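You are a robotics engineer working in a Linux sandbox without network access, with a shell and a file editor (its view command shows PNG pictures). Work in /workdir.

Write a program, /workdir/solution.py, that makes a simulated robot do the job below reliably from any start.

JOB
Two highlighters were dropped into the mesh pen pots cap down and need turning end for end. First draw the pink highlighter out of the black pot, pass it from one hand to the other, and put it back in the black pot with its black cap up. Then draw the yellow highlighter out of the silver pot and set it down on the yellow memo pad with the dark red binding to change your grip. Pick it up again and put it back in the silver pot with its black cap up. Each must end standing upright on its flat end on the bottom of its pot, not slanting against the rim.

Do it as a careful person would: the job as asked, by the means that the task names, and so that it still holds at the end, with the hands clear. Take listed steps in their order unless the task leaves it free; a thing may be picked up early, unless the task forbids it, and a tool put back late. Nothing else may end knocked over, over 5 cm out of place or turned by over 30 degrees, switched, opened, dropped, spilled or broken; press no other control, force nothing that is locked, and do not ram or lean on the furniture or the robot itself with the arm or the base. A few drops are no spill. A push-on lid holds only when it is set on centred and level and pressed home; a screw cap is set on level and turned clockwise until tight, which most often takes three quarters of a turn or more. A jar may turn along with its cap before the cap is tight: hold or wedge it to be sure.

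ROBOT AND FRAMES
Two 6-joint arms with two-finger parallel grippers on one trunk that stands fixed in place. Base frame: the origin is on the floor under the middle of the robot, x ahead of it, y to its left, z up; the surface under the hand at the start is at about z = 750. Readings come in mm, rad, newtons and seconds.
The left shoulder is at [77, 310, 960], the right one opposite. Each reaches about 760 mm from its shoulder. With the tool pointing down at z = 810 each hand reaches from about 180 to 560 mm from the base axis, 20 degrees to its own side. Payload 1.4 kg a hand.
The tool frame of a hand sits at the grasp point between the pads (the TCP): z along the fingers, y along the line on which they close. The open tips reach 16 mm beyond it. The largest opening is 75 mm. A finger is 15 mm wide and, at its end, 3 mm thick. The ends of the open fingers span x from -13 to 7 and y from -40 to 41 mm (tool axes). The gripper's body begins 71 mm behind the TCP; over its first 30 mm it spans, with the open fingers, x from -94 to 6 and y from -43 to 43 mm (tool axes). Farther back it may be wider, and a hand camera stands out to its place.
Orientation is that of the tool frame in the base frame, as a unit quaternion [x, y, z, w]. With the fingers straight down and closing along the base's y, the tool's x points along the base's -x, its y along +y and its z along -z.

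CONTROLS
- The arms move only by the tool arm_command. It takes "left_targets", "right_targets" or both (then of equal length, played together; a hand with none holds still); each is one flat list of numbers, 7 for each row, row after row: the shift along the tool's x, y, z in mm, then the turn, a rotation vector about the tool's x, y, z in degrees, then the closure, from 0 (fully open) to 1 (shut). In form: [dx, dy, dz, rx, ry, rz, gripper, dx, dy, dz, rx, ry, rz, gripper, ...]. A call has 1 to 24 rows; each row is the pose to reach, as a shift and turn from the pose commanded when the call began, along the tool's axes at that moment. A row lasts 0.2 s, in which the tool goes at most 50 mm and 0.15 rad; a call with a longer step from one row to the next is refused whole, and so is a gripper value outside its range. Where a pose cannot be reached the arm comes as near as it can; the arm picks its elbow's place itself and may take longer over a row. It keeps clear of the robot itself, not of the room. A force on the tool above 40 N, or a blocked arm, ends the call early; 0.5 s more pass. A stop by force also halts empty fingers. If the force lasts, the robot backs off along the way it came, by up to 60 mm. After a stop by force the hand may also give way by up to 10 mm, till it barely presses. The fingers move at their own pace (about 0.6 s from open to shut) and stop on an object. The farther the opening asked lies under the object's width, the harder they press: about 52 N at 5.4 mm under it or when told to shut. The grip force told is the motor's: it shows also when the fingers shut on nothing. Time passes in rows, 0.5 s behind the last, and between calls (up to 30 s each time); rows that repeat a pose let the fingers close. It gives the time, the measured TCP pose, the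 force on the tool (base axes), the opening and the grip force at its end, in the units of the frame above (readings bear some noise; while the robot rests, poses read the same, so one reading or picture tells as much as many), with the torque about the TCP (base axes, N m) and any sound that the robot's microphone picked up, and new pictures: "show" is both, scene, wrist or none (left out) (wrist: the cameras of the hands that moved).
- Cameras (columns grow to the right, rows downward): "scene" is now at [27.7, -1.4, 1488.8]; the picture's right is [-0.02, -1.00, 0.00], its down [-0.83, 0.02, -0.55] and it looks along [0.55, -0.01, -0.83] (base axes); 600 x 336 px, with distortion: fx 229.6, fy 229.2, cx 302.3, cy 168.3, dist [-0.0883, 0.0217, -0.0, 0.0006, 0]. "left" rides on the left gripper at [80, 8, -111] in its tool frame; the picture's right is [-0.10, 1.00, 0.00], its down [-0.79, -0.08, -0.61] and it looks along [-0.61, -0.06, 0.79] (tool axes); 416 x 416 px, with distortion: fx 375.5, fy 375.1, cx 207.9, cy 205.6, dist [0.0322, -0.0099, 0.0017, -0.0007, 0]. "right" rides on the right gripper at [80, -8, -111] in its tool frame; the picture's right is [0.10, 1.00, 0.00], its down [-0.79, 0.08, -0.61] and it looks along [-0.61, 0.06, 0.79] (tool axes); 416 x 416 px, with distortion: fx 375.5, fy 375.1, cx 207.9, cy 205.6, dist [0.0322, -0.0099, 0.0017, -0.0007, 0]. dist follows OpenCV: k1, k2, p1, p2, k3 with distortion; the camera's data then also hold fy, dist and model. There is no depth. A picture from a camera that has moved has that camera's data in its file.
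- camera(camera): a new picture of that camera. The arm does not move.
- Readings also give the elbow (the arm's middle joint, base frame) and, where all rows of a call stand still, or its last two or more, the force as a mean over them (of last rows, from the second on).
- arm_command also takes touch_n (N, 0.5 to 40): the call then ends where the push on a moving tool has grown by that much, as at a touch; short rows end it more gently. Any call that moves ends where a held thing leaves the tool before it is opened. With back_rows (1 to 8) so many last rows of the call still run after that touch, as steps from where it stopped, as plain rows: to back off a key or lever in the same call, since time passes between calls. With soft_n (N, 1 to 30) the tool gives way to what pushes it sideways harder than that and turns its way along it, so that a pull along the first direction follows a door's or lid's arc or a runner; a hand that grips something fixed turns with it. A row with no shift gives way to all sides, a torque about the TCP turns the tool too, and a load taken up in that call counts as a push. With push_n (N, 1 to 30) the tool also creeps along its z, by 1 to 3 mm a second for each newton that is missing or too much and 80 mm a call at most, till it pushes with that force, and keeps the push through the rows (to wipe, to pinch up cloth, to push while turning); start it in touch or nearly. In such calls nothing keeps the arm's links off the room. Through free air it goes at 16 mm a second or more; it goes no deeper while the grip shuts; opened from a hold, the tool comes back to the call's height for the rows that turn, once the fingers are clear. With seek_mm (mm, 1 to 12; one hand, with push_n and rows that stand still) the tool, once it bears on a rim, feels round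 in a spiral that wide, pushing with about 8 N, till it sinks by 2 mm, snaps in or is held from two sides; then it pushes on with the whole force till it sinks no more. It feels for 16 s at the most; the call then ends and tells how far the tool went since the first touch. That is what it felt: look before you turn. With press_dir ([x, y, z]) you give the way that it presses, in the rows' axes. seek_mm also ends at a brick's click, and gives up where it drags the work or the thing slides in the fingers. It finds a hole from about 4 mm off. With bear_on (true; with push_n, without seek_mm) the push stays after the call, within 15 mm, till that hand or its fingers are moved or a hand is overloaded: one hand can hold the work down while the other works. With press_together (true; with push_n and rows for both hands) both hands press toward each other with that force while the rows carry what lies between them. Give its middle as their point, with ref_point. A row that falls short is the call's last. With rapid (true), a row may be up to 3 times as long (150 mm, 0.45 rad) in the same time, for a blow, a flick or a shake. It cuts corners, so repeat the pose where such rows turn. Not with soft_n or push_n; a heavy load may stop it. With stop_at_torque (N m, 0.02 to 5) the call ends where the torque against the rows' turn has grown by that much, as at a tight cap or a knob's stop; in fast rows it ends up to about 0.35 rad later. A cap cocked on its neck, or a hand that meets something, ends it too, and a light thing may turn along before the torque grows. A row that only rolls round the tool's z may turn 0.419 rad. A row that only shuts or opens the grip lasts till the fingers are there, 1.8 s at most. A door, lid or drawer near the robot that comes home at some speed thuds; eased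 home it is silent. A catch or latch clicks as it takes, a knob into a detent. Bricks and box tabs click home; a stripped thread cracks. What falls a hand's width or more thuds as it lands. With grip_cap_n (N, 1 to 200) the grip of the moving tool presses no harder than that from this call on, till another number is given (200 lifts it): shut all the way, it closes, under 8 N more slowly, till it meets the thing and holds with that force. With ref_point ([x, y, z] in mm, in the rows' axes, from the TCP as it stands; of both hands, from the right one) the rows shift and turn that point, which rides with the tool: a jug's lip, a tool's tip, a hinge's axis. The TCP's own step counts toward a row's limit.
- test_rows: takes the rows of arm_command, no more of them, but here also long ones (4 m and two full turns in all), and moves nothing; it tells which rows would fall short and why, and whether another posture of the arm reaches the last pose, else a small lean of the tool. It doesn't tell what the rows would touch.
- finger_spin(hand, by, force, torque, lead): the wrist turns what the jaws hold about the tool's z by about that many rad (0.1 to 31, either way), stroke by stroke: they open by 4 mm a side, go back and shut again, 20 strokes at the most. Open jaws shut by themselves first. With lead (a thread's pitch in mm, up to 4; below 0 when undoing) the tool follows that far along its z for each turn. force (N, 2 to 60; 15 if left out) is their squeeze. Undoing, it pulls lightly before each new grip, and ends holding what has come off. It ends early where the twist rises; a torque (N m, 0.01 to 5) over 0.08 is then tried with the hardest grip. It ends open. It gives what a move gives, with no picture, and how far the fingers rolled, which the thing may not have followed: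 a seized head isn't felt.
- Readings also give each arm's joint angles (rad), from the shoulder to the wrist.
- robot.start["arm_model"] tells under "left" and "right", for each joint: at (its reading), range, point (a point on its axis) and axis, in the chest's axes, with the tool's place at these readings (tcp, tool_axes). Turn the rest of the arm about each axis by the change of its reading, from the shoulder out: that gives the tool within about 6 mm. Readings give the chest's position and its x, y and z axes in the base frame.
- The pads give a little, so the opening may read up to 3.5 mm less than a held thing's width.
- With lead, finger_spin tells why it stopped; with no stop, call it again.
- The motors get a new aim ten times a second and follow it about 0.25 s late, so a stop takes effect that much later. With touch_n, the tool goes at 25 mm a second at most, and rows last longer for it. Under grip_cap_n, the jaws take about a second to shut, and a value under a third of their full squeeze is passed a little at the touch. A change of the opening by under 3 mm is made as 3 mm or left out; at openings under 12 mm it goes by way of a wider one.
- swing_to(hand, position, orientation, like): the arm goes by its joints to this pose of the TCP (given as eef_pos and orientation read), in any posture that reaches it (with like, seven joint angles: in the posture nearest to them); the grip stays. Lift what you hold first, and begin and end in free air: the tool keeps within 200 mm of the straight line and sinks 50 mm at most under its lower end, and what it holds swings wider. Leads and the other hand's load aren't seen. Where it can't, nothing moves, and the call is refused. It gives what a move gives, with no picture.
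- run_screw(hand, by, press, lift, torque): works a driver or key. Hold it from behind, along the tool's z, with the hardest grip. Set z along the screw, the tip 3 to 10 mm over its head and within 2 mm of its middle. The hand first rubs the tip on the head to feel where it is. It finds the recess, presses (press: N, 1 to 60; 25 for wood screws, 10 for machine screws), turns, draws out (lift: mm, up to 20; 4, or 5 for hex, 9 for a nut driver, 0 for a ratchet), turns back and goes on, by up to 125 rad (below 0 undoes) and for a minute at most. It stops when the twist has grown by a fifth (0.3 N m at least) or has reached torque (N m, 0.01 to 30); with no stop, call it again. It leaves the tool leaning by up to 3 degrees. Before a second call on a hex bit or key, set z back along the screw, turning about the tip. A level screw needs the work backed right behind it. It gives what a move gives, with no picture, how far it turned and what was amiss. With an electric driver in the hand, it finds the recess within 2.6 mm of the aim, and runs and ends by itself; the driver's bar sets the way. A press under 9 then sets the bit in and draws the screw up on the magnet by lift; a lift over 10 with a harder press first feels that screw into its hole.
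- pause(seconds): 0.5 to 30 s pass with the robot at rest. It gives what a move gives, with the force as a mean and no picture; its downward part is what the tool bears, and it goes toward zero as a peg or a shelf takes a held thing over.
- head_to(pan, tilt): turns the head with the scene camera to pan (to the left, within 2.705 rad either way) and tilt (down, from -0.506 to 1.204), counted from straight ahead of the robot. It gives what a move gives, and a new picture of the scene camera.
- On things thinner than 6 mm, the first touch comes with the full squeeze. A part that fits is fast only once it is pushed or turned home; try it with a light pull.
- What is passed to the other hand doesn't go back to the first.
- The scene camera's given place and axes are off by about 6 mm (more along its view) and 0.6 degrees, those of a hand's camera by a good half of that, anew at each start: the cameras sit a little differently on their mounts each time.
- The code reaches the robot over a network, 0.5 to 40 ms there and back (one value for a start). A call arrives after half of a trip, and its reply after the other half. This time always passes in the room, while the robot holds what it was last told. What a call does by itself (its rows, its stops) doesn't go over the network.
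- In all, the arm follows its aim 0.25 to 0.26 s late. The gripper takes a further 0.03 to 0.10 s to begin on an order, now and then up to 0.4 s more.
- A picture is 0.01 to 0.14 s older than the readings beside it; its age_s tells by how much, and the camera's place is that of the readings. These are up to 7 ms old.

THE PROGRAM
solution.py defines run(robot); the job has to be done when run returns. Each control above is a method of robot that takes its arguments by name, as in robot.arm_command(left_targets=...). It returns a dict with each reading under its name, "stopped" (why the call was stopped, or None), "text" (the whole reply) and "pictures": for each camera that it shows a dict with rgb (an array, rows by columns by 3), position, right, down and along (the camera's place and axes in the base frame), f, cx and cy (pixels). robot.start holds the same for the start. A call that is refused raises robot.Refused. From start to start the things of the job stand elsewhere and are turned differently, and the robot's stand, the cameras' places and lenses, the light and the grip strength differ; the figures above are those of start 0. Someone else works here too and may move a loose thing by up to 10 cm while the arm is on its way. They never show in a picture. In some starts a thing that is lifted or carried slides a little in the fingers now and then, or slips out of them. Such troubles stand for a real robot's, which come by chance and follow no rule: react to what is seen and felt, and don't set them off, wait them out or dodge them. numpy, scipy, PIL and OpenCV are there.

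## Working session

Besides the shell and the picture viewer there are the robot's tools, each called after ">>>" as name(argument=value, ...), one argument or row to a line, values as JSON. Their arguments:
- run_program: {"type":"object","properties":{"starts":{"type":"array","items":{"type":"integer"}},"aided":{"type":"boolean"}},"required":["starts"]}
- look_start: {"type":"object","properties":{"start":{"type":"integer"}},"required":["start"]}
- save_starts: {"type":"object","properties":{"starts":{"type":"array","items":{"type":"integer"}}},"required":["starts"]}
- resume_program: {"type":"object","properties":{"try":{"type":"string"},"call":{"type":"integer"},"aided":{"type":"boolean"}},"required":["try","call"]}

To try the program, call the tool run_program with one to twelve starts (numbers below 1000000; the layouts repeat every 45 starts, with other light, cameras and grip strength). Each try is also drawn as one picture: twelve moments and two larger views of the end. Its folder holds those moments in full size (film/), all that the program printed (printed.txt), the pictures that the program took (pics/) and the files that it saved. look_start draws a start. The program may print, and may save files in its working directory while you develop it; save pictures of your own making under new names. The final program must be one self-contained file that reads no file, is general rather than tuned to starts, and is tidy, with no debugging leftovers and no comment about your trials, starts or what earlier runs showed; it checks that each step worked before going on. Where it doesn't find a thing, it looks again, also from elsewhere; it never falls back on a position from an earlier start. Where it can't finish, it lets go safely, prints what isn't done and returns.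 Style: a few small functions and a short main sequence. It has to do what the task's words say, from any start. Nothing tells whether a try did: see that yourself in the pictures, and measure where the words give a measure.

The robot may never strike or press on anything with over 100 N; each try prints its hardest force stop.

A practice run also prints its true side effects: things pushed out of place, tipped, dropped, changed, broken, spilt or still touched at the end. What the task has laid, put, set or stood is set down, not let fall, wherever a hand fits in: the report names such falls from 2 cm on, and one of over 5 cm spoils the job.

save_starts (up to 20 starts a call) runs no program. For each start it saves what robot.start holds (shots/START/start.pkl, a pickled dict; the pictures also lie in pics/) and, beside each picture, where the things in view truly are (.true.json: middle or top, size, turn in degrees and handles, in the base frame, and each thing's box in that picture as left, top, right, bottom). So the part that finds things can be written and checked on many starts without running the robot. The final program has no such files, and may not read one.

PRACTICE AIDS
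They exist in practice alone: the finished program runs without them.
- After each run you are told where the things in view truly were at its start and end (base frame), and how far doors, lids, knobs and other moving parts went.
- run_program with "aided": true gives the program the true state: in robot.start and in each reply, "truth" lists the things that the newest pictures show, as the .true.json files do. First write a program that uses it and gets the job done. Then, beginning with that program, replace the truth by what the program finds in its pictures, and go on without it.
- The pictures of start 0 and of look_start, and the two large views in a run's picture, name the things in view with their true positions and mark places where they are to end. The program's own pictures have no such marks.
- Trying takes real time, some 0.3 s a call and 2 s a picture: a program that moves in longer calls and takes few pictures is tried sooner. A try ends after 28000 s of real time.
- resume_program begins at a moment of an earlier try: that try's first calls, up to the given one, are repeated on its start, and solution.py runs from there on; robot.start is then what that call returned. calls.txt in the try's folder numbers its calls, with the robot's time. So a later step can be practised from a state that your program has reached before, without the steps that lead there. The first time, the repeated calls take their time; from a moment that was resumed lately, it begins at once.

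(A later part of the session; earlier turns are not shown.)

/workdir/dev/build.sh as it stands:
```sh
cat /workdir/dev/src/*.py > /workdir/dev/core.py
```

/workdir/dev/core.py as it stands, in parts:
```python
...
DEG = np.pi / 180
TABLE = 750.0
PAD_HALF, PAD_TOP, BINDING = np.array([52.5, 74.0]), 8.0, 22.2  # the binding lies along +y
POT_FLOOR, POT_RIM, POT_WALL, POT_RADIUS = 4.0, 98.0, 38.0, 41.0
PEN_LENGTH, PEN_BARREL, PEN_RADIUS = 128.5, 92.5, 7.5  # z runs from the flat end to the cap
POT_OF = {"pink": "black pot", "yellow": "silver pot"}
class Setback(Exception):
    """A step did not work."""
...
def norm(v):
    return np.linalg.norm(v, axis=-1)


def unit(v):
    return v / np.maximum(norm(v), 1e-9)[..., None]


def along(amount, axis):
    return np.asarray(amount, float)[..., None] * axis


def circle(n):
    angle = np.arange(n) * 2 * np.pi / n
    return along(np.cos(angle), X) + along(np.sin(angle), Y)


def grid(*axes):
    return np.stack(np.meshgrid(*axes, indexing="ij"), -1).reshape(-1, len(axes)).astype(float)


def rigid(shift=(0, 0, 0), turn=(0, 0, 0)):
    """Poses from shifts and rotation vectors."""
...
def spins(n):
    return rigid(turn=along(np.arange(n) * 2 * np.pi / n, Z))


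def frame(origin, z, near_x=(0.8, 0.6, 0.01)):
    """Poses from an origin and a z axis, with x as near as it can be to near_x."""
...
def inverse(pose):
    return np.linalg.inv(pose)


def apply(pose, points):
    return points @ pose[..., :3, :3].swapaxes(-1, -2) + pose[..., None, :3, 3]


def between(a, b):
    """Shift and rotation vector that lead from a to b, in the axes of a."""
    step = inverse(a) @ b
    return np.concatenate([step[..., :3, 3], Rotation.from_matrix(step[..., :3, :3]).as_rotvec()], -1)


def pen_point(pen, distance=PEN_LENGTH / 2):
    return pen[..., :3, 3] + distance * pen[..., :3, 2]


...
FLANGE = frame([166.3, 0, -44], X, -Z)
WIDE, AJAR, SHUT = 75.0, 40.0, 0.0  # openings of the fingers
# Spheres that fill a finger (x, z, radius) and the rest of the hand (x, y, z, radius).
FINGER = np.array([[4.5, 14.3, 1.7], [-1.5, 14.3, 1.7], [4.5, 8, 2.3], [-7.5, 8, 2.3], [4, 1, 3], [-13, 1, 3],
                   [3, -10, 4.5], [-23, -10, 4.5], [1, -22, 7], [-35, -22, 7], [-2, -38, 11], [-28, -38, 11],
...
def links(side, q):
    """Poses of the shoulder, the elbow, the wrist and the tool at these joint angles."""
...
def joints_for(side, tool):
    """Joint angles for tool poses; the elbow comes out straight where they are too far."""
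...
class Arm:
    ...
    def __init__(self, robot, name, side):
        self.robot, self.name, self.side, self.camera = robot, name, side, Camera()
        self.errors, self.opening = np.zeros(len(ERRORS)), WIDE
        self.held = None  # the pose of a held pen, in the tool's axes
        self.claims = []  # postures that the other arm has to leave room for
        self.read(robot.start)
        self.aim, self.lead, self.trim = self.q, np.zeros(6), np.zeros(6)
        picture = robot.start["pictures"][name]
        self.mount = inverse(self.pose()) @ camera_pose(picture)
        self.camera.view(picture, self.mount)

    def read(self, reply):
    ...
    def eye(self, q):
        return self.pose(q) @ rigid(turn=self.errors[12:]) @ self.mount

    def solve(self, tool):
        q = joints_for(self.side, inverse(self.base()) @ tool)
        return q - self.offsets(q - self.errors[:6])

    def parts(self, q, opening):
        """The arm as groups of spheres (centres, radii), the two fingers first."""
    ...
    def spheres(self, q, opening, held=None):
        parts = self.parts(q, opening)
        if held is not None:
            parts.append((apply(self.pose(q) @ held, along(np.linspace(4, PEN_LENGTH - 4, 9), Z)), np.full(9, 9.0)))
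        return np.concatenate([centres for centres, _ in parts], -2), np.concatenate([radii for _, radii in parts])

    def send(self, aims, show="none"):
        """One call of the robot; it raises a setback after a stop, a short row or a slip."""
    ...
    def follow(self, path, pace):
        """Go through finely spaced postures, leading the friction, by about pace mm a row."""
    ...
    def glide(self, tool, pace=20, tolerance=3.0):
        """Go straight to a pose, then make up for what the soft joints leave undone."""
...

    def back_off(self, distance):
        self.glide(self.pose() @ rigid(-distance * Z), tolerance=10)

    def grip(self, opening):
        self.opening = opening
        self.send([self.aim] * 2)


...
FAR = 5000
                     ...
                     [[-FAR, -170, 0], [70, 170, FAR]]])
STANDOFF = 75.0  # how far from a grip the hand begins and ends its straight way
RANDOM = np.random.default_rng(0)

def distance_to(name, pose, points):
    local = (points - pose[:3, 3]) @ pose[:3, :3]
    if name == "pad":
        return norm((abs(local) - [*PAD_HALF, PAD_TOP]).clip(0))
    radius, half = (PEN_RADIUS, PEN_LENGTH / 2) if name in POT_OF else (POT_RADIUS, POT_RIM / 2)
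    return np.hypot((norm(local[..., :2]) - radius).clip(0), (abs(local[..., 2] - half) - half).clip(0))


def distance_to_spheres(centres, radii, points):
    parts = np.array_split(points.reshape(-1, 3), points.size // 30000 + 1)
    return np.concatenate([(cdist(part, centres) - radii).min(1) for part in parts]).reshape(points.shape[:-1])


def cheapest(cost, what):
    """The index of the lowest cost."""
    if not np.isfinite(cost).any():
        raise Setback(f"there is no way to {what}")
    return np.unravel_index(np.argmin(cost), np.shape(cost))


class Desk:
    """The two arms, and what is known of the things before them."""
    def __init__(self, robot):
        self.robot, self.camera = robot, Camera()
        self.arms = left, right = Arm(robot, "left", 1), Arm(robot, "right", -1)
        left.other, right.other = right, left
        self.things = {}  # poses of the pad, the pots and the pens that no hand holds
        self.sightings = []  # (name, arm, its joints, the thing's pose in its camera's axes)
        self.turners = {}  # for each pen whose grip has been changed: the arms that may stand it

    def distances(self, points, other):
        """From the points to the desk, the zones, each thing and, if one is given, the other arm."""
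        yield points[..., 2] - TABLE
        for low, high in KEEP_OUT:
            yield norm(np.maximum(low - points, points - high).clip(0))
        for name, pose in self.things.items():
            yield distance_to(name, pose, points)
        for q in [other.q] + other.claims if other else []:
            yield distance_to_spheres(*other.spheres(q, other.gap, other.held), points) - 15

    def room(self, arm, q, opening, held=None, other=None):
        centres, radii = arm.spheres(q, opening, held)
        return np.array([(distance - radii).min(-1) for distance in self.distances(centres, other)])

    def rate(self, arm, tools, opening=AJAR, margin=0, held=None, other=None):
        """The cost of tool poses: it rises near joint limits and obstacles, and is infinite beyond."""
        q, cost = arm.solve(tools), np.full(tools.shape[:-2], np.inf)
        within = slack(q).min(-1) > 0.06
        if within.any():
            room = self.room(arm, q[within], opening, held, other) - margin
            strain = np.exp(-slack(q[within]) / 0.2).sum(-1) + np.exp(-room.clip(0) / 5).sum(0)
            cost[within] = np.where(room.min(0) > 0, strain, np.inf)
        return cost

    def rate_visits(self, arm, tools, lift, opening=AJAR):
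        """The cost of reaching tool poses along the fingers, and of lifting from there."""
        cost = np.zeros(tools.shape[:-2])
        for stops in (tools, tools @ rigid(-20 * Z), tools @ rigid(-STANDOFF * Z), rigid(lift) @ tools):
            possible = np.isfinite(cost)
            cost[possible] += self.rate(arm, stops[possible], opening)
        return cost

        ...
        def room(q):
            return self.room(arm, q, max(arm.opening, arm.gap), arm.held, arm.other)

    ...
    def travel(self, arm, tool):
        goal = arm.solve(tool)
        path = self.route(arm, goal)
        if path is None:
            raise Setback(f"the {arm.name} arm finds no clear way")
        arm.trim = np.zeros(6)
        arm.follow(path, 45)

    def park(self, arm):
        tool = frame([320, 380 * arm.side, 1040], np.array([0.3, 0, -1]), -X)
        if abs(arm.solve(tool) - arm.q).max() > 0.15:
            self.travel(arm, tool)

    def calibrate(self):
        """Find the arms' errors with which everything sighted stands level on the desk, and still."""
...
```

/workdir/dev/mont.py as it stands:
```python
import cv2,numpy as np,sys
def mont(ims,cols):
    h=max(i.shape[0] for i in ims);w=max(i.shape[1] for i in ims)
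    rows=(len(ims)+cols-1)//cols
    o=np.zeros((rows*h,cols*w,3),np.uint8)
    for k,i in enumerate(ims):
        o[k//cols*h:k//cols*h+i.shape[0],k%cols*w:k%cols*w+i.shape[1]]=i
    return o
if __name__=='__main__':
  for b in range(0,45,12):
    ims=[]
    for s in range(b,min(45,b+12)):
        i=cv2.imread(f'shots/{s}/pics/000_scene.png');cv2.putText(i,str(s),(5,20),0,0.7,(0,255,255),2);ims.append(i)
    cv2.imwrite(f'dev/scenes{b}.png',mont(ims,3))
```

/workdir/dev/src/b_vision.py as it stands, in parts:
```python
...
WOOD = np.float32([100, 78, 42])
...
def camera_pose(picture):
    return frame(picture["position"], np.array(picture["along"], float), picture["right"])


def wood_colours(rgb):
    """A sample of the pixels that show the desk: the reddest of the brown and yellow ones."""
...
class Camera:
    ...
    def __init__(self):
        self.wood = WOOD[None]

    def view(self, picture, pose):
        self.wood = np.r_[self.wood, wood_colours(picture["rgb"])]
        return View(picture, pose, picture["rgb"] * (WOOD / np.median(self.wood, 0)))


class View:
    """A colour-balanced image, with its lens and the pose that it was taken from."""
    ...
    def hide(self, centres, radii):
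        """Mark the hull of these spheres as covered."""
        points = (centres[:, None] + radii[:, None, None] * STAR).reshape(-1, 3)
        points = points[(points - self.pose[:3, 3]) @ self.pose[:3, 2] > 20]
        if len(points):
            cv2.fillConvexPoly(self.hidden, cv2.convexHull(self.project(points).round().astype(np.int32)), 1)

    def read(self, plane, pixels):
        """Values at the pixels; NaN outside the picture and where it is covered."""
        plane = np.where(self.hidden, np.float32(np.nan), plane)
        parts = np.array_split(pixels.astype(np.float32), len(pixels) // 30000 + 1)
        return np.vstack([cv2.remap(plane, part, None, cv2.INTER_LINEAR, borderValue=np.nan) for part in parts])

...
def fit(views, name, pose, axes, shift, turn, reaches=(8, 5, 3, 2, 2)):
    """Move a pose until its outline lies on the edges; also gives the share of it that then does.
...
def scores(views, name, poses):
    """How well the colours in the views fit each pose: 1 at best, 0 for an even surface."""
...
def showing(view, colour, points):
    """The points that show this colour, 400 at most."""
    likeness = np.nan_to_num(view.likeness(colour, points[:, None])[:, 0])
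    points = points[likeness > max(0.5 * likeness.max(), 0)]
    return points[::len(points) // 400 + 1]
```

```bash
cd /workdir/dev/src; cat > e_looking.py <<'E'

# ---------------------------------------------------------------- looking

DESK = grid(np.arange(170, 740, 5), np.arange(-440, 440, 5), [TABLE])
FLIP = rigid(PEN_LENGTH * Z, np.pi * X)
BOX = grid([-1, 1], [-1, 1], [0, 1])
EXTENT = {"pad": BOX * [*PAD_HALF, PAD_TOP], **{pot: BOX * [36, 36, POT_RIM] for pot in POT_OF.values()},
          **{pen: BOX * [22, 22, PEN_LENGTH] for pen in POT_OF}}


def hide_arm(view, arm, within, margin):
    for centres, radii in arm.parts(arm.q, arm.gap):
        near = norm(centres - view.pose[:3, 3]) < within
        view.hide(centres[near], radii[near] + margin)


def snapshot(arm, target):
    """A view by a hand's camera, less what the arms cover of things as near as the target."""
    picture = arm.send([arm.aim], "wrist")["pictures"][arm.name]
    view = arm.camera.view(picture, arm.eye(arm.q))
    for centres, radii in arm.parts(arm.q, arm.gap)[:3]:
        view.hide(centres, radii)
    hide_arm(view, arm.other, norm(target - view.pose[:3, 3]), 2)
    return view


def look_at(desk, arm, points, nearest=200, shun=lambda toward, q: 0):
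    """Move a hand's camera to where it sees the points past its fingers, and take a view."""
    count, target = 2500, points.mean(0)
    rise, bearing = RANDOM.uniform(0.5, 1.4, count), RANDOM.uniform(0, 2 * np.pi, count)
    toward = np.c_[np.cos(rise) * np.cos(bearing), np.cos(rise) * np.sin(bearing), np.sin(rise)]
    distance = RANDOM.uniform(nearest, nearest + 170, count)
    eyes = frame(target + along(distance, toward), -toward, RANDOM.normal(size=(count, 3)))
    eyes = eyes @ rigid(turn=along(RANDOM.uniform(-0.3, -0.05, count), X))
    local = apply(inverse(eyes), points)
    across, down = abs(local[..., 0] / local[..., 2]), local[..., 1] / local[..., 2]
    framed = (across < 0.48) & (down > -0.48) & ((down < -0.13) | (across < 0.22) & (down < 0.3))
    rays = np.linspace(target + 80 * toward, eyes[:, :3, 3], 8)
    blocked = np.min(list(desk.distances(rays, arm.other)), (0, 1)) < 12
    tools = eyes @ inverse(arm.mount)
    q = arm.solve(tools)
    cost = desk.rate(arm, tools, WIDE, 30, arm.other) + 8 * (1 - framed.mean(1)) + 6 * blocked
    arm.opening = WIDE
    desk.travel(arm, tools[cheapest(cost + distance / 120 + 0.3 * norm(q - arm.q) + shun(toward, q), "get a view")])
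    return snapshot(arm, target)


def lying(desk, middles, axes):
    """Poses of a pen that lies on the pad or the desk."""
    on_pad = distance_to("pad", desk.things["pad"], middles * [1, 1, 0] + TABLE * Z) == 0
    middles, axes = middles * [1, 1, 0] + along(TABLE + PEN_RADIUS + PAD_TOP * on_pad, Z), unit(axes * [1, 1, 0])
    return frame(middles - PEN_LENGTH / 2 * axes, axes, Z)


def places(desk, name, view, near=DESK):
    """Poses in which a thing may rest: on these points of the desk or, for a pen, in its pot."""
    if name == "pad":
        return (rigid(showing(view, name, near + PAD_TOP * Z) - PAD_TOP * Z)[:, None] @ spins(36)).reshape(-1, 4, 4)
    if name not in POT_OF:
        return rigid(near)
    axes = circle(48)
    middles = showing(view, name, near + 12 * Z)[:, None] + (PEN_LENGTH - PEN_BARREL) / 2 * axes
    feet = grid(*[np.linspace(-27, 27, 9)] * 2, [POT_FLOOR + 2])
    feet = feet[norm(feet[:, :2]) < 29][:, None]
    leaning, upright = frame(feet, 28.5 * axes + POT_RIM * Z - feet), rigid(feet - 2 * Z)
    potted = desk.things[POT_OF[name]] @ np.concatenate([leaning, upright], 1).reshape(-1, 4, 4)
    return np.r_[potted, potted @ FLIP, lying(desk, middles, axes).reshape(-1, 4, 4)]


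def best_match(views, name, poses, least):
    """The pose that fits the colours in the views best, or None if none scores enough."""
    score = scores(views, name, poses) if len(poses) else np.zeros(1)
    return poses[score.argmax()] if score.max() > least else None


def around(point, radius):
    return DESK[norm((DESK - point)[:, :2]) < radius]


def sight(desk, arm, view, name):
    """Measure the pad or a pot in a hand's view, and calibrate the arms anew with it."""
    pose = best_match([view], name, places(desk, name, view, around(desk.things[name][:3, 3], 140)), 0.3)
    if pose is None:
        return False
    pose, share = fit([view], name, pose, pose, 15, 4 * DEG, (14, 10, 7, 5, 3, 2, 2))
    if share < 0.4:
        return False
    desk.sightings.append((name, arm, arm.q, inverse(view.pose) @ pose))
    desk.calibrate()
    view.pose = arm.eye(arm.q)
    return True


def inspect(desk, arm, name):
    """Measure the pad or a pot from a posture unlike those before."""
    before = [q for _, looker, q, _ in desk.sightings if looker is arm] or [arm.q + 9]
    view = look_at(desk, arm, apply(desk.things[name], EXTENT[name]), 280,
                   lambda toward, q: 6 * np.exp(-cdist(q, before).min(1)))
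    return sight(desk, arm, view, name)


def inspect_pen(desk, arm, name):
    """Measure a pen that rests somewhere, from two sides."""
    views, first, pot = [], np.zeros(3), POT_OF[name]
    for _ in range(2):
        pen = desk.things[name]
        potted = distance_to(pot, desk.things[pot], pen_point(pen)) == 0
        points = np.r_[apply(pen, EXTENT[name]), apply(desk.things[pot], EXTENT[pot])[:8 * potted]]
        view = look_at(desk, arm, points, 220, lambda toward, q: 4 * (toward @ first).clip(0.4) + 3 * (toward @ pen[:3, 2]) ** 2
                       + 6 * (0.75 - toward[:, 2]).clip(0))
        if potted and not sight(desk, arm, view, pot):
            return False
        views, first = [view] + views, unit(view.pose[:3, 3] - pen_point(pen))
        pen = best_match(views, name, places(desk, name, view, around(pen_point(pen), 160)), 0.25)
        if pen is None:
            return False
        desk.things[name] = pen
    pen, share = fit(views, name, pen, rigid(pen_point(pen)), 5, 5 * DEG)
    flat = abs(pen[2, 2]) < 2 * DEG and abs(pen_point(lying(desk, pen_point(pen), pen[:3, 2]) - pen)[2]) < 3
    desk.things[name] = lying(desk, pen_point(pen), pen[:3, 2]) if flat else frame(pen[:3, 3], pen[:3, 2], Z + X / 1e3)
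    return share > 0.3


def head_view(desk, pan, tilt):
    for arm in desk.arms:
        desk.park(arm)
    picture = desk.robot.head_to(pan=pan, tilt=tilt)["pictures"]["scene"]
    view = desk.camera.view(picture, camera_pose(picture))
    for arm in desk.arms:
        hide_arm(view, arm, FAR, 12)
    return view


def wide_views(desk):
    """Views of the whole desk: by the head, then by the hands that are free."""
    for pan, tilt in ((0.1, 1.0), (0.5, 0.85), (-0.3, 1.15)):
        yield head_view(desk, pan, tilt)
    for spot in grid([330, 540], [-220, 20, 260], [TABLE]):
        yield look_at(desk, free_arm(desk, spot), spot + BOX * [110, 110, 0], 330)


def free_arm(desk, point):
    """The nearer of the empty hands, with the other one out of its way."""
    arm = min(desk.arms, key=lambda arm: (arm.held is not None, -arm.side * point[1]))
    desk.park(arm.other)
    return arm


def locate(desk, name):
    """Measure a thing where it was last, or else search the desk for it."""
    def confirmed():
        arm = free_arm(desk, desk.things[name][:3, 3])
        return inspect_pen(desk, arm, name) if name in POT_OF else inspect(desk, arm, name)

    if name in desk.things and confirmed():
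        return
    for view in wide_views(desk):
        if name in POT_OF:
            guess(desk, view, POT_OF[name])
        if guess(desk, view, name) and confirmed():
            return
    raise Setback(f"no sign of: {name}")


def guess(desk, view, name):
    pose = best_match([view], name, places(desk, name, view), 0.25 if name in POT_OF else 0.5)
    if pose is not None:
        desk.things[name] = pose
    return pose is not None


def watch_held(holder, name, lookers):
    """The pose of a held pen, as the first of these hands sees it."""
    tool = holder.pose()
    views = [snapshot(arm, pen_point(tool @ holder.held)) for arm in lookers]
    grip = holder.pose() @ rigid(8 * Z)
    changes = grid(np.linspace(-50, 50, 41) * DEG, np.linspace(-24, 24, 17), [-3, 0, 3])
    poses = (grip @ rigid(along(changes[:, 2], Y), along(changes[:, 0], Y)) @ inverse(grip)
             @ tool @ holder.held @ rigid(along(changes[:, 1], Z)))
    pen = poses[np.argmax(scores(views, name, poses) - abs(changes) @ [0.1, 0.002, 0.005])]
    pen, share = fit(views, name, pen, grip, np.array([4, 1.5, 4]), np.array([1.5, 4, 1.5]) * DEG)
    if share < 0.12:
        raise Setback(f"the {name} pen does not show in the hand")
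    held = inverse(holder.pose()) @ pen
    holder.held = frame(held[:3, 3], held[:3, 2], np.cross(Y, held[:3, 2]))
    return pen


def find_camera(arm, pictures):
    """Correct the place of a hand's camera by where the open fingers show in its pictures."""
    view = View(pictures[0].lens, arm.mount, np.mean([view.image for view in pictures], 0))
    fingers, share = fit([view], "fingers", np.eye(4), np.eye(4), 4, 0.3 * DEG, (24, 16, 10, 6, 3, 2, 2))
    if share > 0.5:
        arm.mount = inverse(fingers) @ arm.mount


def survey(desk):
    """Find everything roughly, then calibrate each arm by looking at it from several postures."""
    names = ["pad", *POT_OF.values(), *POT_OF]
    for view in wide_views(desk):
        if all([name in desk.things or guess(desk, view, name) for name in names[:3]]):
            break
    else:
        raise Setback("the pad and the pots were not all found")
    for name in POT_OF:
        desk.things[name] = desk.things[POT_OF[name]] @ rigid(POT_FLOOR * Z)
        guess(desk, view, name)
    for arm in desk.arms:
        desk.park(arm.other)
        for name in ("pad", "pad", "silver pot", "pad", "black pot", "pad"):
            if not (inspect(desk, arm, name) or inspect(desk, arm, name)):
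                locate(desk, name)
                desk.park(arm.other)
        find_camera(arm, arm.camera.views)
        desk.calibrate()
    desk.floor = TABLE

E
cat > f_steps.py <<'E'

# ---------------------------------------------------------------- steps

def grip_choices():
    """Poses of a pen in the tool's axes, for grips at either end, and a cost for each."""
    grips, costs = [], []
    for angle, depth in grid([-60, -45, -20, 0, 20, 40, 60, 75], [4, 11]):
        free, pinch = np.sin(angle * DEG) * X + np.cos(angle * DEG) * Z, np.array([1, 0, depth])
        for origin, axis in ((pinch - 10 * free, free), (pinch + (PEN_LENGTH - 13) * free, -free)):
            grips.append(frame(origin, axis, np.cross(Y, axis)))
            costs.append(0.15 * (depth - 4) + 1.5 * (angle < -30))
    return np.array(grips), np.array(costs)


GRIPS, GRIP_COSTS = grip_choices()
RAISES = np.array([0, 1, 2, 4, 7, 11])  # how far short of its support a pen may have to be let go
HOVER = {"pad": 70 * Z, **{pot: 112 * Z for pot in POT_OF.values()}}


def by_cap(grips):
    return norm(grips[..., :3, 3]) > PEN_LENGTH / 2


def way_out(pen):
    """The lift that takes a pen out of a pot without dragging on the wall or the rim."""
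    return 115 * unit(Z + 0.7 * pen[2, 2] * pen[:3, 2])


def stand_options(desk, arm, name, grips):
    """Poses of the pen upright in its pot, free end down, and their cost for each grip."""
    pens = desk.things[POT_OF[name]] @ rigid(POT_FLOOR * Z) @ spins(36)
    pens = np.where(by_cap(grips)[:, None, None, None], pens, pens @ FLIP)
    return pens, desk.rate_visits(arm, pens @ inverse(grips)[:, None], HOVER[POT_OF[name]])


def lay_options(desk, arm, name, grips):
    """Poses of the pen on the pad, and for each grip their cost, that of going on from there included."""
    pad = desk.things["pad"]
    pens = lying(desk, np.tile(pad[:3, 3], (24, 1)), circle(24) @ pad[:3, :3].T)[:, None] @ spins(2)
    regrip = np.min([desk.rate_visits(taker, pens @ inverse(GRIPS)[:, None, None], 115 * Z).min(2)
                     + (GRIP_COSTS + stand_cost(desk, taker, name, GRIPS))[:, None]
                     for taker in desk.turners.get(name, desk.arms)], (0, 1))
    onward = regrip.clip(None, 30) + abs(circle(24)[:, 0])
    tools = pens @ inverse(grips)[:, None, None]
    cost = np.min([desk.rate_visits(arm, rigid(up * Z) @ tools, HOVER["pad"]) + up for up in RAISES[[0, 2, 5]]], 0)
    return np.tile(pens.reshape(-1, 4, 4), (len(grips), 1, 1, 1)), (cost + onward[:, None]).reshape(len(grips), -1)


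def stand_cost(desk, arm, name, grips):
    return np.where(by_cap(grips), stand_options(desk, arm, name, grips)[1].min(1), np.inf)


def onward_cost(desk, arm, name, pen):
    """For each grip by this arm: the cost of the steps that follow."""
    lay = lay_options(desk, arm, name, GRIPS)[1].min(1)
    if name in desk.turners:
        return np.minimum(stand_cost(desk, arm, name, GRIPS), lay + 10) + np.where(arm in desk.turners[name], 0, np.inf)
    if name == "yellow":
        return lay
    passing = (GRIP_COSTS + stand_cost(desk, arm.other, name, GRIPS)).min() + 10 * by_cap(GRIPS)
    return np.minimum(passing, lay + 40) if abs(pen[2, 2]) < 0.3 else passing


def plan_pick(desk, name):
    """Costs by arm, grip and turn about the pen, and the pen's poses for those turns."""
    pen = desk.things.pop(name)
    onward = [onward_cost(desk, arm, name, pen) + GRIP_COSTS for arm in desk.arms]
    desk.things[name], pens = pen, pen @ spins(36)
    tools = pens @ inverse(GRIPS)[:, None]
    return np.array([desk.rate_visits(arm, tools, way_out(pen)) + cost[:, None] for arm, cost in zip(desk.arms, onward)]), pens


def close_on(desk, arm, pen, grip, observe):
    """Reach for a pen along the fingers, correcting the way by what is seen, and grip it."""
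    arm.opening = AJAR
    desk.travel(arm, pen @ inverse(grip) @ rigid(-STANDOFF * Z))
    arm.retreat = arm.pose()
    for distance, tolerance in ((30, 3), (0, 1), (0, 1)):
        seen = observe()
        pen = frame(seen[:3, 3], seen[:3, 2], pen[:3, 0])
        arm.glide(pen @ inverse(grip) @ rigid(-distance * Z), 12, tolerance)
    arm.grip(SHUT)
    if abs(arm.gap - 2 * PEN_RADIUS + 1.5) > 3.5:
        raise Setback(f"the {arm.name} hand missed the pen")
    arm.held, arm.retreat = grip, None


def pick(desk, name):
    def observe():
        pen = desk.things[name]
        view = snapshot(arm, pen_point(pen))
        pen = best_match([view], name, rigid(grid(*[np.linspace(-10, 10, 11)] * 2, [0])) @ pen, 0.08)
        if pen is None:
            raise Setback(f"the {name} pen is not where it was")
        desk.things[name] = fit([view], name, pen, rigid(pen_point(pen)), np.array([3, 3, 0.3]), np.array([0.3, 0.3, 1.5]) * DEG)[0]
        return desk.things[name]

    cost, pens = plan_pick(desk, name)
    which, grip, turn = cheapest(cost, f"grip the {name} pen")
    arm = desk.arms[which]
    desk.park(arm.other)
    close_on(desk, arm, pens[turn], GRIPS[grip], observe)
    arm.retreat = rigid(way_out(desk.things.pop(name))) @ arm.pose()
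    arm.withdraw()


def plan_handover(desk, giver, name):
    """Where the giver holds the pen out, and the pen's pose and grip for the other hand."""
    taker = giver.other
    grip_cost = GRIP_COSTS + stand_cost(desk, taker, name, GRIPS).clip(None, 30)
    grip_cost[by_cap(GRIPS) == by_cap(giver.held)] = np.inf
    grips = np.argsort(grip_cost)[:3]
    middles = RANDOM.uniform([330, -100, 890], [480, 150, 990], (400, 3))
    pens = (frame(middles, RANDOM.normal(size=(400, 3))) @ rigid(-PEN_LENGTH / 2 * Z))[:, None] @ spins(12)
    offers, takes = pens @ inverse(giver.held), pens[:, None] @ inverse(GRIPS[grips])[:, None]
    give, take = desk.rate_visits(giver, offers, -30 * Z), desk.rate_visits(taker, takes, -30 * Z) + grip_cost[grips, None]
    total = give.min(1) + take.min((1, 2)) + middles[:, 2] / 200
    plans = []
    for k in np.argsort(total)[:min(40, np.isfinite(total).sum())]:
        offer, (grip, turn) = offers[k, give[k].argmin()], cheapest(take[k], "take the pen")
        (a, a_radii), (b, b_radii) = [arm.spheres(arm.solve(tool @ rigid(along([0, -STANDOFF], Z))), AJAR)
                                      for arm, tool in ((giver, offer), (taker, takes[k, grip, turn]))]
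        apart = min((distance_to_spheres(centres, a_radii, b) - b_radii).min() for centres in a)
        plans.append((total[k] + np.exp((50 - apart) / 10), offer, pens[k, turn], GRIPS[grips[grip]]))
    return plans[cheapest([plan[0] for plan in plans], "pass the pen")[0]][1:]


def hand_over(desk, giver, name):
    taker = giver.other
    offer, pen, grip = plan_handover(desk, giver, name)
    desk.park(taker)
    desk.travel(giver, offer)
    close_on(desk, taker, pen, grip, lambda: watch_held(giver, name, [taker, giver]))
    desk.turners[name] = [taker]
    giver.let_go(AJAR + 10)
    desk.park(giver)


def put(desk, arm, name, support, pens, cost):
    """Set the held pen down on the pad or in its pot, while the other hand watches from the side."""
    def goal():
        target = rigid(desk.things[support][:3, 3] - planned_for) @ pen
        tools = rigid(along(RAISES, Z)) @ target @ inverse(arm.held)
        return tools[cheapest(desk.rate(arm, tools) + RAISES, f"set the {name} pen down")]

    pen, planned_for, helper = pens[cheapest(cost, f"set the {name} pen down")], desk.things[support][:3, 3], arm.other
    hover, tool = rigid(HOVER[support]), goal()
    desk.park(helper)
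    desk.travel(arm, hover @ tool)
    arm.claims = list(arm.solve(np.array([tool, tool @ rigid(-STANDOFF * Z)])))
    points = np.r_[apply(desk.things[support], EXTENT[support]), apply(hover @ pen, EXTENT[name] * [0.5, 0.5, 0.8])]
    view = look_at(desk, helper, points, 240, lambda toward, q: 5 * (1 - abs(toward @ tool[:3, 1])))
    if not sight(desk, helper, view, support):
        locate(desk, support)
        raise Setback(f"the {support} was not in sight")
    if norm(desk.things[support][:3, 3] - planned_for) > 15:
        raise Setback(f"the {support} has been moved")
    watch_held(arm, name, [arm, helper])
    arm.retreat = hover @ goal()
    arm.glide(arm.retreat)
    for _ in range(3):
        tool = goal()
        arm.glide(rigid(7 * Z) @ tool, 20, 1.5)
        watch_held(arm, name, [arm, helper])
        if norm(between(tool, goal())[3:]) < 1.5 * DEG:
            break
    arm.glide(goal(), 2, 1)
    desk.things[name] = arm.pose() @ arm.held
    arm.let_go(*([21, AJAR] if support == "pad" else [AJAR + 15]))


def put_down(desk, arm, name):
    """Stand the pen if its turn has come, else lay it on the pad, else put it back; tells where."""
    held = arm.held[None]
    pens, cost = stand_options(desk, arm, name, held)
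    support = POT_OF[name]
    if not (name in desk.turners and by_cap(arm.held) and np.isfinite(cost).any()):
        lay = lay_options(desk, arm, name, held)
        if np.isfinite(lay[1]).any():
            support, (pens, cost) = "pad", lay
    put(desk, arm, name, support, pens, cost)
    return support

E
cat > g_main.py <<'E'

# ---------------------------------------------------------------- the job

def stands(desk, name):
    pen, pot = desk.things[name], POT_OF[name]
    return pen[2, 2] > np.cos(4 * DEG) and distance_to(pot, desk.things[pot], pen_point(pen)) == 0


def recover(desk):
    for arm in desk.arms:
        arm.claims = []
        try:
            if arm.retreat is not None and arm.held is None:
                arm.grip(max(arm.opening, 26))
            arm.withdraw()
        except Setback as why:
            print(why)


def turn_over(desk, name):
    """Take a pen from step to step, until it is seen standing cap up in its pot."""
    put_on = None
    for _ in range(24):
        try:
            holder = next((arm for arm in desk.arms if arm.held is not None), None)
            if holder is None:
                locate(desk, name)
                if name in desk.turners and stands(desk, name):
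                    return True
                if name == "yellow" and put_on == "pad" and distance_to("pad", desk.things["pad"], pen_point(desk.things[name])) < 11:
                    desk.turners[name] = desk.arms
                put_on = None
                pick(desk, name)
            elif name == "pink" and name not in desk.turners:
                hand_over(desk, holder, name)
            else:
                put_on = put_down(desk, holder, name)
        except Setback as why:
            print(f"{name} pen: {why}")
            recover(desk)
    return False


def run(robot):
    desk = Desk(robot)
    survey(desk)
    for name in POT_OF:
        print(name, turn_over(desk, name))
    for arm in desk.arms:
        desk.park(arm)
E
python3 - <<'E'
p='c_arms.py';s=open(p).read()
s=s.replace('''    def back_off(self, distance):
        self.glide(self.pose() @ rigid(-distance * Z), tolerance=10)

    def grip(self, opening):
        self.opening = opening
        self.send([self.aim] * 2)
''','''    def withdraw(self):
        if self.retreat is not None:
            tool, self.retreat = self.retreat, None
            self.glide(tool, tolerance=10)

    def grip(self, opening):
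        self.opening = opening
        self.send([self.aim] * 2)

    def let_go(self, *openings):
        """Open by these stages, and back off along the fingers."""
        self.held, self.claims, self.retreat = None, [], self.pose() @ rigid(-STANDOFF * Z)
        for opening in openings:
            self.grip(opening)
        self.withdraw()
''')
s=s.replace('''        self.read(robot.start)
''','''        self.retreat = None  # the pose in free air that the hand goes straight to from a tight place
        self.read(robot.start)
''')
s=s.replace('''WIDE, AJAR, SHUT = 75.0, 40.0, 0.0  # openings of the fingers
''','''WIDE, AJAR, SHUT = 75.0, 40.0, 0.0  # openings of the fingers
STANDOFF = 75.0  # how far from a grip the hand begins and ends its straight way
''')
s=s.replace('''        self.mount = inverse(self.pose()) @ camera_pose(picture)
        self.camera.view(picture, self.mount)
''','''        self.mount = inverse(self.pose()) @ camera_pose(picture)
''').replace('''        picture = robot.start["pictures"][name]
        self.mount = inverse(self.pose()) @ camera_pose(picture)''','''        self.mount = inverse(self.pose()) @ camera_pose(robot.start["pictures"][name])''')
open(p,'w').write(s)
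p='d_desk.py';s=open(p).read()
s=s.replace('''STANDOFF = 75.0  # how far from a grip the hand begins and ends its straight way
''','')
s=s.replace('yield points[..., 2] - TABLE','yield points[..., 2] - self.floor')
s=s.replace('''        self.things = {}''','''        self.floor = TABLE + 125  # the arms stay this high until they are calibrated
        self.things = {}''')
s=s.replace('def rate(self, arm, tools, opening=AJAR, margin=0, held=None, other=None):','def rate(self, arm, tools, opening=AJAR, margin=0, other=None):').replace('self.room(arm, q[within], opening, held, other) - margin','self.room(arm, q[within], opening, None, other) - margin')
open(p,'w').write(s)
p='b_vision.py';s=open(p).read()
s=s.replace('''        self.wood = WOOD[None]

    def view(self, picture, pose):
        self.wood = np.r_[self.wood, wood_colours(picture["rgb"])]
        return View(picture, pose, picture["rgb"] * (WOOD / np.median(self.wood, 0)))
''','''        self.wood, self.views = WOOD[None], []

    def view(self, picture, pose):
        self.wood = np.r_[self.wood, wood_colours(picture["rgb"])]
        self.views.append(View(picture, pose, picture["rgb"] * (WOOD / np.median(self.wood, 0))))
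        return self.views[-1]
''')
open(p,'w').write(s)
p='e_looking.py';s=open(p).read()
s=s.replace("blocked = np.min(list(desk.distances(rays, arm.other)), (0, 1)) < 12","blocked = np.min(list(desk.distances(rays, arm.other))[1:], (0, 1)) < 12")
open(p,'w').write(s)
E
cd ..; sh build.sh; wc -l core.py; python3 -c "import core"
```

```text
1078 core.py
```

```bash
cd /workdir/dev; cat > pm.py <<'E'
"planner test on a kinematic mock"
import sys,pickle,json,time,core
from core import *
np.set_printoptions(precision=1,suppress=True,linewidth=200)
def layout(s):
    T=[t for c in('scene','left','right') for t in json.load(open(f'/workdir/shots/{s}/pics/000_{c}.true.json'))['things']]
    pots=sorted({tuple((t.get('centre') or t['top'])[:2]) for t in T if t['name'].startswith('pen pot')},key=lambda c:-c[1])
    pad=[t for t in T if t['name']=='memo pad'][0];rng=np.random.default_rng(s)
    if len(pots)<2: pots=pots+[(470,-90)] if pots[0][1]>20 else [(520,170)]+pots
    out={'pad':rigid([*pad['centre'][:2],750],pad['yaw']*DEG*Z)}
    for (n,p),c in zip(POT_OF.items(),pots):
        c=np.r_[c,750.];out[p]=rigid(c);a=[t for t in T if t['name']=='highlighter' and norm(t['centre'][:2]-c[:2])<30]
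        d=unit((a[0]['centre']-c)*[1,1,0]) if a else circle(360)[rng.integers(360)]
        foot=c-26.5*d+7.6*Z;P=frame(foot,c+28.5*d+98*Z-foot)@FLIP;out[n]=frame(P[:3,3],P[:3,2],Z)
    return out
class Mock:
    class Refused(Exception): pass
    def __init__(s,n):
        s.start=pickle.load(open(f'/workdir/shots/{n}/start.pkl','rb'));s.r=dict(s.start);s.t=0;s.n=0
    def arm_command(s,show=None,**k):
        for h,side in(('left',1),('right',-1)):
            if h+'_targets' in k:
                a=np.reshape(k[h+'_targets'],(-1,7));assert len(a)<=24
                P=rigid(a[:,:3],a[:,3:6]*DEG);d=between(np.r_[np.eye(4)[None],P[:-1]],P)
                assert norm(d[:,:3]).max()<50 and norm(d[:,3:]).max()<.15,d
                arm=s.desk.arms[side<0];q=joints_for(side,links(side,arm.aim)[-1]@P[-1])-arm.lead
                s.r[h+'_joint angles']=np.insert(q,2,0);s.r[h+'_finger_gap']=max(14,75*(1-a[-1,6]))
        s.t+=.2*len(a)+.5;s.n+=1;s.r['stopped']=None;return s.r
core.snapshot=lambda *a:None
core.sight=lambda *a:True
core.best_match=lambda v,n,P,l:P[len(P)//2]
core.fit=lambda v,n,p,*a:(p,1)
core.watch_held=lambda h,n,l:h.pose()@h.held
core.locate=lambda d,n:None
info=[]
def wrap(name):
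    f=getattr(core,name)
    def g(*a):
        r=f(*a);c=np.asarray(a[0])[r]
        if a[1]!='get a view' and np.size(a[0])>6 or c>9: info.append(f'{a[1].split()[0]} {c:.1f}'+(f' {"LR"[r[0]]}{[-60,-45,-20,0,20,40,60,75][r[1]//4]}{"dt"[r[1]//2%2]}' if len(r)==3 else ''))
        return r
    setattr(core,name,g)
wrap('cheapest')
if __name__=='__main__':
  for s in (map(int,sys.argv[1:]) if sys.argv[1:] else range(45)):
    m=Mock(s);d=m.desk=Desk(m);d.things=layout(s);d.floor=TABLE;t=time.process_time();info.clear()
    far=norm(d.things['black pot'][:2,3]-[60,-300])
    def say(*a):
        info.append('!'+' '.join(map(str,a)))
        if sum(x[0]=='!' for x in info)>2: raise KeyboardInterrupt
    core.print=say
    for n in POT_OF:
        try: info.append(str(core.turn_over(d,n)))
        except KeyboardInterrupt: info[:]=[x.lstrip('!') for x in info];d.arms[0].held=d.arms[1].held=None
    print(s,int(far),' | '.join(dict.fromkeys(info)),f't={m.t:.0f} n={m.n} cpu={time.process_time()-t:.0f}',flush=True)
E
export OMP_NUM_THREADS=1; python3 pm.py 0 1 2 3 2>&1 | tail -20
```

```text
0 574 grip 0.8 L40d | take 1.0 | take 1.4 | take 0.7 | take 2.7 | take 1.6 | take 0.6 | take 3.5 | take 2.4 | take 3.7 | take 1.9 | take 4.7 | pass 6.9 | set 0.2 | True | grip 34.6 R75t | set 32.3 | grip 44.8 L-60t | set 31.1 | grip 44.8 R-60t | False t=332 n=206 cpu=7
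1 588 grip 0.8 R60d | take 1.6 | take 2.0 | take 1.2 | take 2.1 | take 2.3 | take 0.9 | take 0.7 | take 2.4 | take 0.8 | take 0.6 | take 3.0 | take 2.8 | take 1.7 | take 2.7 | take 1.3 | take 3.4 | take 3.3 | take 1.9 | take 3.9 | take 4.2 | take 4.1 | take 4.3 | take 3.8 | pass 6.9 | set 0.6 | True | grip 9.9 R-60t | set 6.1 | grip 2.9 L75t | set 0.3 t=93 n=53 cpu=2
2 705 grip 0.9 L60d | take 1.1 | take 1.7 | take 0.9 | take 2.5 | take 2.1 | take 1.2 | take 0.5 | take 1.4 | take 2.6 | take 2.3 | take 2.2 | take 4.2 | take 3.1 | take 3.8 | take 30.4 | take 30.8 | take 31.0 | take 31.4 | take 31.9 | take 30.2 | take 30.5 | pass 6.5 | set 0.3 | True | grip 6.9 L60t | set 3.9 | grip 2.8 L75t | set 0.4 t=99 n=53 cpu=2
3 755 pink pen: there is no way to grip the pink pen | grip 7.7 L75t | set 5.9 | grip 4.5 L75t | set 0.3 | True t=55 n=30 cpu=1
```

```bash
cd /workdir/dev; cat > pm2.py <<'E'
from pm import *
s=int(sys.argv[1]);m=Mock(s);d=m.desk=Desk(m);d.things=layout(s);d.floor=TABLE;d.things.pop('yellow')
pad=d.things['pad'];pens=lying(d,np.tile(pad[:3,3],(24,1)),circle(24))[:,None]@spins(2)
for arm in d.arms:
    sc=stand_cost(d,arm,'yellow',GRIPS);T=pens@inverse(GRIPS)[:,None,None]
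    c=d.rate_visits(arm,T,115*Z).min(2);c0=d.rate(arm,T).min(2)
    for g in range(32):
        if g%2 and (g//2)%2: print(arm.name,[-60,-45,-20,0,20,40,60,75][g//4],'stand %.1f'%sc[g],''.join('.' if x==np.inf else str(min(9,int(x))) for x in c[g]),''.join('.' if x==np.inf else str(min(9,int(x))) for x in c0[g]))
E
python3 pm2.py 0
```

```text
left -60 stand 4.1 .........211112......... .........100011.........
left -45 stand inf .........11112.......... .........111111.........
left -20 stand inf ........................ ........................
left 0 stand inf ........................ ........................
left 20 stand inf ........................ ........................
left 40 stand 0.4 ........................ ........................
left 60 stand 0.1 ........................ .............11.........
left 75 stand 0.3 .............32......... .............11.........
right -60 stand 1.5 .........311111......... .........210001.........
right -45 stand 0.9 ..........21111......... .........111111.........
right -20 stand 1.4 ........................ ........................
right 0 stand inf ........................ ........................
right 20 stand 0.3 ........................ ........................
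right 40 stand 0.2 ........................ ........................
right 60 stand 0.5 .........3.............. .........111............
right 75 stand 1.5 .........21............. .........11.............
```

```bash
cd /workdir/dev; python3 - <<'E'
p='src/f_steps.py';s=open(p).read()
a=s.index('def lay_options');b=s.index('def stand_cost')
s=s[:a]+'''def lay_options(desk, arm, name, grips):
    """Poses of the pen on the pad, and for each grip their cost, that of going on from there included."""
    pad, spots, axes = desk.things["pad"], grid([-22, 0, 22], [-40, 0, 40], [0])[:, None], circle(24)
    pens = lying(desk, apply(pad, spots), axes @ pad[:3, :3].T).reshape(-1, 1, 4, 4) @ spins(2)
    overhang = (abs(spots) + PEN_LENGTH / 2 * abs(axes) - [*PAD_HALF, 0]).clip(0).sum(-1)
    regrip = 30
    for taker in desk.turners.get(name, desk.arms):
        onward = GRIP_COSTS + stand_cost(desk, taker, name, GRIPS)
        for grip, cost in zip(GRIPS[np.isfinite(onward)], onward[np.isfinite(onward)]):
            regrip = np.minimum(regrip, cost + desk.rate_visits(taker, pens @ inverse(grip), 115 * Z, margin=10).min(1))
    onward = regrip + (norm(spots) / 40 + overhang / 15).ravel()
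    cost = desk.rate_visits(arm, pens @ inverse(grips)[:, None, None], HOVER["pad"]) + onward[:, None]
    return np.tile(pens.reshape(-1, 4, 4), (len(grips), 1, 1, 1)), cost.reshape(len(grips), -1)


'''+s[b:]
s=s.replace(', margin=10)',')')
s=s.replace('grid([-60, -45, -20, 0, 20, 40, 60, 75], [4, 11])','grid([-75, -60, -45, -20, 0, 20, 40, 60, 75, 90], [4, 11])')
open(p,'w').write(s)
E
sh build.sh; sed -i 's/\[-60,-45,-20,0,20,40,60,75\]/[-75,-60,-45,-20,0,20,40,60,75,90]/; s/if a\[1\]!=.get a view. and np.size(a\[0\])>6 or c>9:/if a[1]!="take the pen" and (a[1]!="get a view" and np.size(a[0])>6 or c>9):/' pm.py; export OMP_NUM_THREADS=1; (python3 pm.py $(seq 0 22) > /tmp/a.txt 2>&1 &) ; python3 pm.py $(seq 23 44) > /tmp/b.txt 2>&1; sleep 15; cat /tmp/a.txt /tmp/b.txt | sed 's/pink pen: there is no way to grip the pink pen/NOPINK/; s/ | / /g; s/grip //g'
```

```text
0 574 0.8 L40d pass 6.9 set 0.2 True 16.4 R90t set 12.6 4.9 R-60t set 1.5 t=97 n=53 cpu=3
1 588 0.8 R60d pass 7.3 set 0.6 True 9.2 R-60t set 5.5 2.9 L75t set 0.3 t=92 n=52 cpu=3
2 705 0.9 L60d pass 5.9 set 0.3 True 6.9 L60t set 3.9 2.8 L75t set 0.4 t=102 n=53 cpu=3
3 755 4.9 L60d pass 10.7 set 4.4 True 5.8 L90t set 4.0 get 15.5 2.7 L60t set 0.1 t=103 n=54 cpu=3
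4 634 1.1 L-20d pass 6.4 set 0.2 True 9.9 L60t set 6.1 3.7 L75t set 0.7 t=100 n=54 cpu=3
5 579 0.9 L40d pass 6.7 set 0.3 True 6.4 R90t set 4.2 get 13.5 3.3 R60t set 0.8 t=98 n=53 cpu=3
6 650 1.0 L60d pass 6.8 set 0.3 True 8.6 R-60t set 4.9 3.1 L60t set 0.2 t=96 n=53 cpu=3
7 632 0.8 L40d pass 6.6 set 0.2 True 8.4 L90t set 6.6 5.6 R-60t set 1.4 t=98 n=52 cpu=3
8 787 3.0 R75t pass 6.3 set 0.3 True 6.4 L60t set 4.9 yellow pen: there is no way to get a view t=61 n=33 cpu=2
9 657 0.8 R75d pass 6.6 set 0.4 True 9.8 L90t set 7.9 get 15.0 2.9 L60d set 0.2 t=100 n=53 cpu=3
10 643 0.9 R75d pass 6.7 set 0.4 True 35.0 L75t set 33.0 27.0 L-75t set 12.9 2.6 L75t set 0.3 t=128 n=68 cpu=3
11 708 0.9 L40d pass 7.0 set 0.3 True 5.9 L90t set 4.1 get 15.1 2.5 L60t set 0.1 t=99 n=53 cpu=3
12 733 1.5 L60d pass 7.2 set 0.8 True 5.2 L90t set 3.4 !yellow pen: there is no way to get a view get 16.1 2.5 L60t set 0.1 t=96 n=54 cpu=3
13 576 1.0 L90d pass 6.5 set 0.2 True 5.4 L90t set 3.6 get 15.1 2.6 L60t set 0.1 t=99 n=53 cpu=3
14 522 0.9 R40d pass 7.5 set 0.4 True 9.2 L90t set 6.6 get 15.3 2.0 L60d set 0.2 t=101 n=55 cpu=4
15 633 0.8 R75d pass 6.1 set 0.2 True 5.5 L75t set 4.0 2.7 L75t set 0.3 t=98 n=53 cpu=3
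16 742 1.3 R40d pass 7.4 set 0.3 True 5.1 L90t set 3.4 get 14.3 2.5 L60t set 0.2 t=102 n=53 cpu=3
17 657 0.8 L60d pass 7.2 set 0.3 True 6.7 L90t set 4.8 get 17.6 3.0 L60t set 0.1 t=103 n=54 cpu=3
18 655 0.7 R60d pass 6.9 set 0.2 True 8.2 R90t set 4.6 get 14.9 3.0 R60t set 0.4 t=99 n=53 cpu=3
19 631 0.9 R75d pass 6.3 set 0.3 True 9.2 R-60t set 5.3 3.0 L60t set 0.2 t=94 n=53 cpu=3
20 629 0.7 R60d pass 7.5 set 0.4 True 6.7 L60t set 4.2 2.9 L75t set 0.3 t=99 n=54 cpu=3
21 704 1.2 L60d pass 6.5 set 0.3 True 6.4 L90t set 4.5 3.4 L75t set 0.4 t=101 n=53 cpu=3
22 710 1.0 L60d pass 8.0 set 0.3 True 6.6 L90t set 4.6 3.7 L75t set 0.7 t=102 n=54 cpu=3
23 571 0.8 L20d pass 6.4 set 0.4 True 6.6 L75t set 4.9 yellow pen: there is no way to get a view t=65 n=34 cpu=3
24 657 0.8 L0d set 0.2 True 5.2 L90t set 3.3 get 14.9 2.5 L60t set 0.1 t=96 n=53 cpu=3
25 630 1.0 L20d pass 6.4 set 0.2 True 8.2 L90t set 6.4 get 16.2 1.9 L60d set 0.3 t=97 n=55 cpu=3
26 625 0.8 L20d pass 6.3 set 0.2 True 8.1 R60t set 6.1 4.2 R75t set 1.1 t=101 n=54 cpu=3
27 657 0.8 R75d pass 6.3 set 0.2 True 5.7 L90t set 3.9 get 13.9 2.7 L60t set 0.1 t=104 n=56 cpu=4
28 740 0.9 R75d pass 6.2 set 0.2 True 5.6 L90t set 3.8 get 15.6 2.7 L60t set 0.1 t=101 n=53 cpu=3
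29 657 0.9 R75d pass 6.9 set 0.2 True 6.2 L90t set 4.4 get 14.4 2.9 L60t t=100 n=53 cpu=3
30 645 0.8 R60d pass 6.6 set 0.2 True 5.8 L90t set 3.9 get 15.5 2.7 L60t set 0.1 t=98 n=54 cpu=3
31 679 0.9 R75d pass 6.6 set 0.2 True 5.2 L90t set 3.4 get 14.5 2.6 L60t set 0.1 t=94 n=53 cpu=3
32 763 1.1 R75d pass 6.4 set 0.2 True 6.0 L90t set 4.0 2.7 L75t t=103 n=53 cpu=3
33 657 0.8 L0d pass 6.2 set 0.2 True 5.4 L90t set 3.5 get 15.1 2.5 L60t set 0.1 t=97 n=53 cpu=3
34 750 1.3 R40d pass 6.6 set 0.7 True 34.8 R-45t set 31.2 44.8 L-60t set 31.0 44.7 L-60t False t=312 n=204 cpu=9
35 657 0.8 L60d pass 6.9 set 0.3 True 8.4 R-60t set 4.7 2.7 L60t set 0.2 t=91 n=52 cpu=3
36 648 0.8 L40d pass 6.5 set 0.2 True 6.1 L75t set 4.3 yellow pen: there is no way to get a view t=66 n=34 cpu=3
37 552 0.9 L20d pass 6.5 set 0.6 True 6.7 R90t set 4.7 get 14.7 3.2 R60t set 0.4 t=97 n=54 cpu=3
38 719 1.2 L60d pass 7.7 set 0.4 True 8.6 R-75t set 3.9 2.7 L60t set 0.1 t=102 n=55 cpu=4
39 657 1.0 R90d pass 5.9 set 0.2 True 34.9 R-45t set 31.2 44.8 L-60t set 31.0 44.7 L-60t False t=322 n=204 cpu=9
40 676 0.8 L0d pass 5.8 set 0.2 True 5.7 L90t set 4.0 !yellow pen: there is no way to get a view get 14.8 2.6 L60t set 0.1 t=100 n=54 cpu=4
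41 747 NOPINK 5.6 L90t set 3.7 get 16.1 2.8 L75t set 0.3 True t=56 n=30 cpu=4
42 647 0.7 R60d pass 7.1 set 0.4 True 7.2 L90t set 5.3 get 15.1 2.7 L60t set 0.1 t=101 n=54 cpu=3
43 581 0.8 L40d pass 6.7 set 0.2 True 7.4 R-60t set 3.8 2.6 L60t t=95 n=53 cpu=3
44 581 0.9 L20d pass 6.1 set 0.4 True 9.6 L75t set 7.8 6.3 R-60t set 1.5 t=98 n=53 cpu=3
```

```bash
cd /workdir/dev; cat > pm3.py <<'E'
from pm import *
ims=[]
for s in range(45):
    L=layout(s);im=np.full((260,330,3),255,np.uint8);P=lambda p:(int(165-p[1]*.4),int(330-p[0]*.45))
    for n,T in L.items():
        if n=='pad': cv2.fillConvexPoly(im,np.array([P(p) for p in apply(T,np.array([[1,1,0],[-1,1,0],[-1,-1,0],[1,-1,0]])*[52,74,0])]),(120,220,220))
        elif n in POT_OF: cv2.line(im,P(T[:3,3]),P(pen_point(T,128)),(200,0,200),3)
        else: cv2.circle(im,P(T[:3,3]),17,(0,0,0),1)
    cv2.putText(im,str(s),(5,25),0,.8,(0,0,255),2);cv2.rectangle(im,(0,0),(329,259),(0,0,0));ims.append(cv2.resize(im,None,fx=.6,fy=.6,interpolation=cv2.INTER_AREA))
    if s in(10,34,39,41,0):print(s,{n:T[:2,3] for n,T in L.items()})
from mont import mont
cv2.imwrite('z.png',mont(ims,8))
E
python3 pm3.py | sed 's/array//g'; python3 pm2.py 34 | grep -v "inf \.* \.*$"
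```

```text
0 {'pad': ([452., -19.]), 'black pot': ([469., 103.]), 'pink': ([460.3,  63.7]), 'silver pot': ([ 450., -130.]), 'yellow': ([ 450. , -170.3])}
10 {'pad': ([508.,  18.]), 'black pot': ([473., 194.]), 'pink': ([511.2, 181.3]), 'silver pot': ([ 450., -130.]), 'yellow': ([ 450. , -170.3])}
34 {'pad': ([563.,  55.]), 'black pot': ([556., 263.]), 'pink': ([529.8, 232.4]), 'silver pot': ([500., -80.]), 'yellow': ([ 500. , -120.3])}
39 {'pad': ([554.,  30.]), 'black pot': ([520., 170.]), 'pink': ([559.8, 163.7]), 'silver pot': ([500., -80.]), 'yellow': ([ 500. , -120.3])}
41 {'pad': ([392.,  87.]), 'black pot': ([510., 297.]), 'pink': ([501.3, 336.3]), 'silver pot': ([479., -79.]), 'yellow': ([ 474., -119.])}
left -60 stand inf .........1111........... ........1000011.........
left -45 stand inf ........1111113......... ........0000011.........
left -20 stand inf ........111111.......... ........111111..........
left 60 stand 0.4 ........................ ........................
left 75 stand 0.1 ........................ ........................
right -45 stand 1.9 .............12......... ............111.........
right -20 stand 1.3 ...........211.......... ...........111..........
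right 0 stand 2.8 ........................ ........................
right 40 stand 1.3 ........................ ........................
right 60 stand 0.1 ........................ ........................
right 75 stand 0.3 ........................ ........................
```

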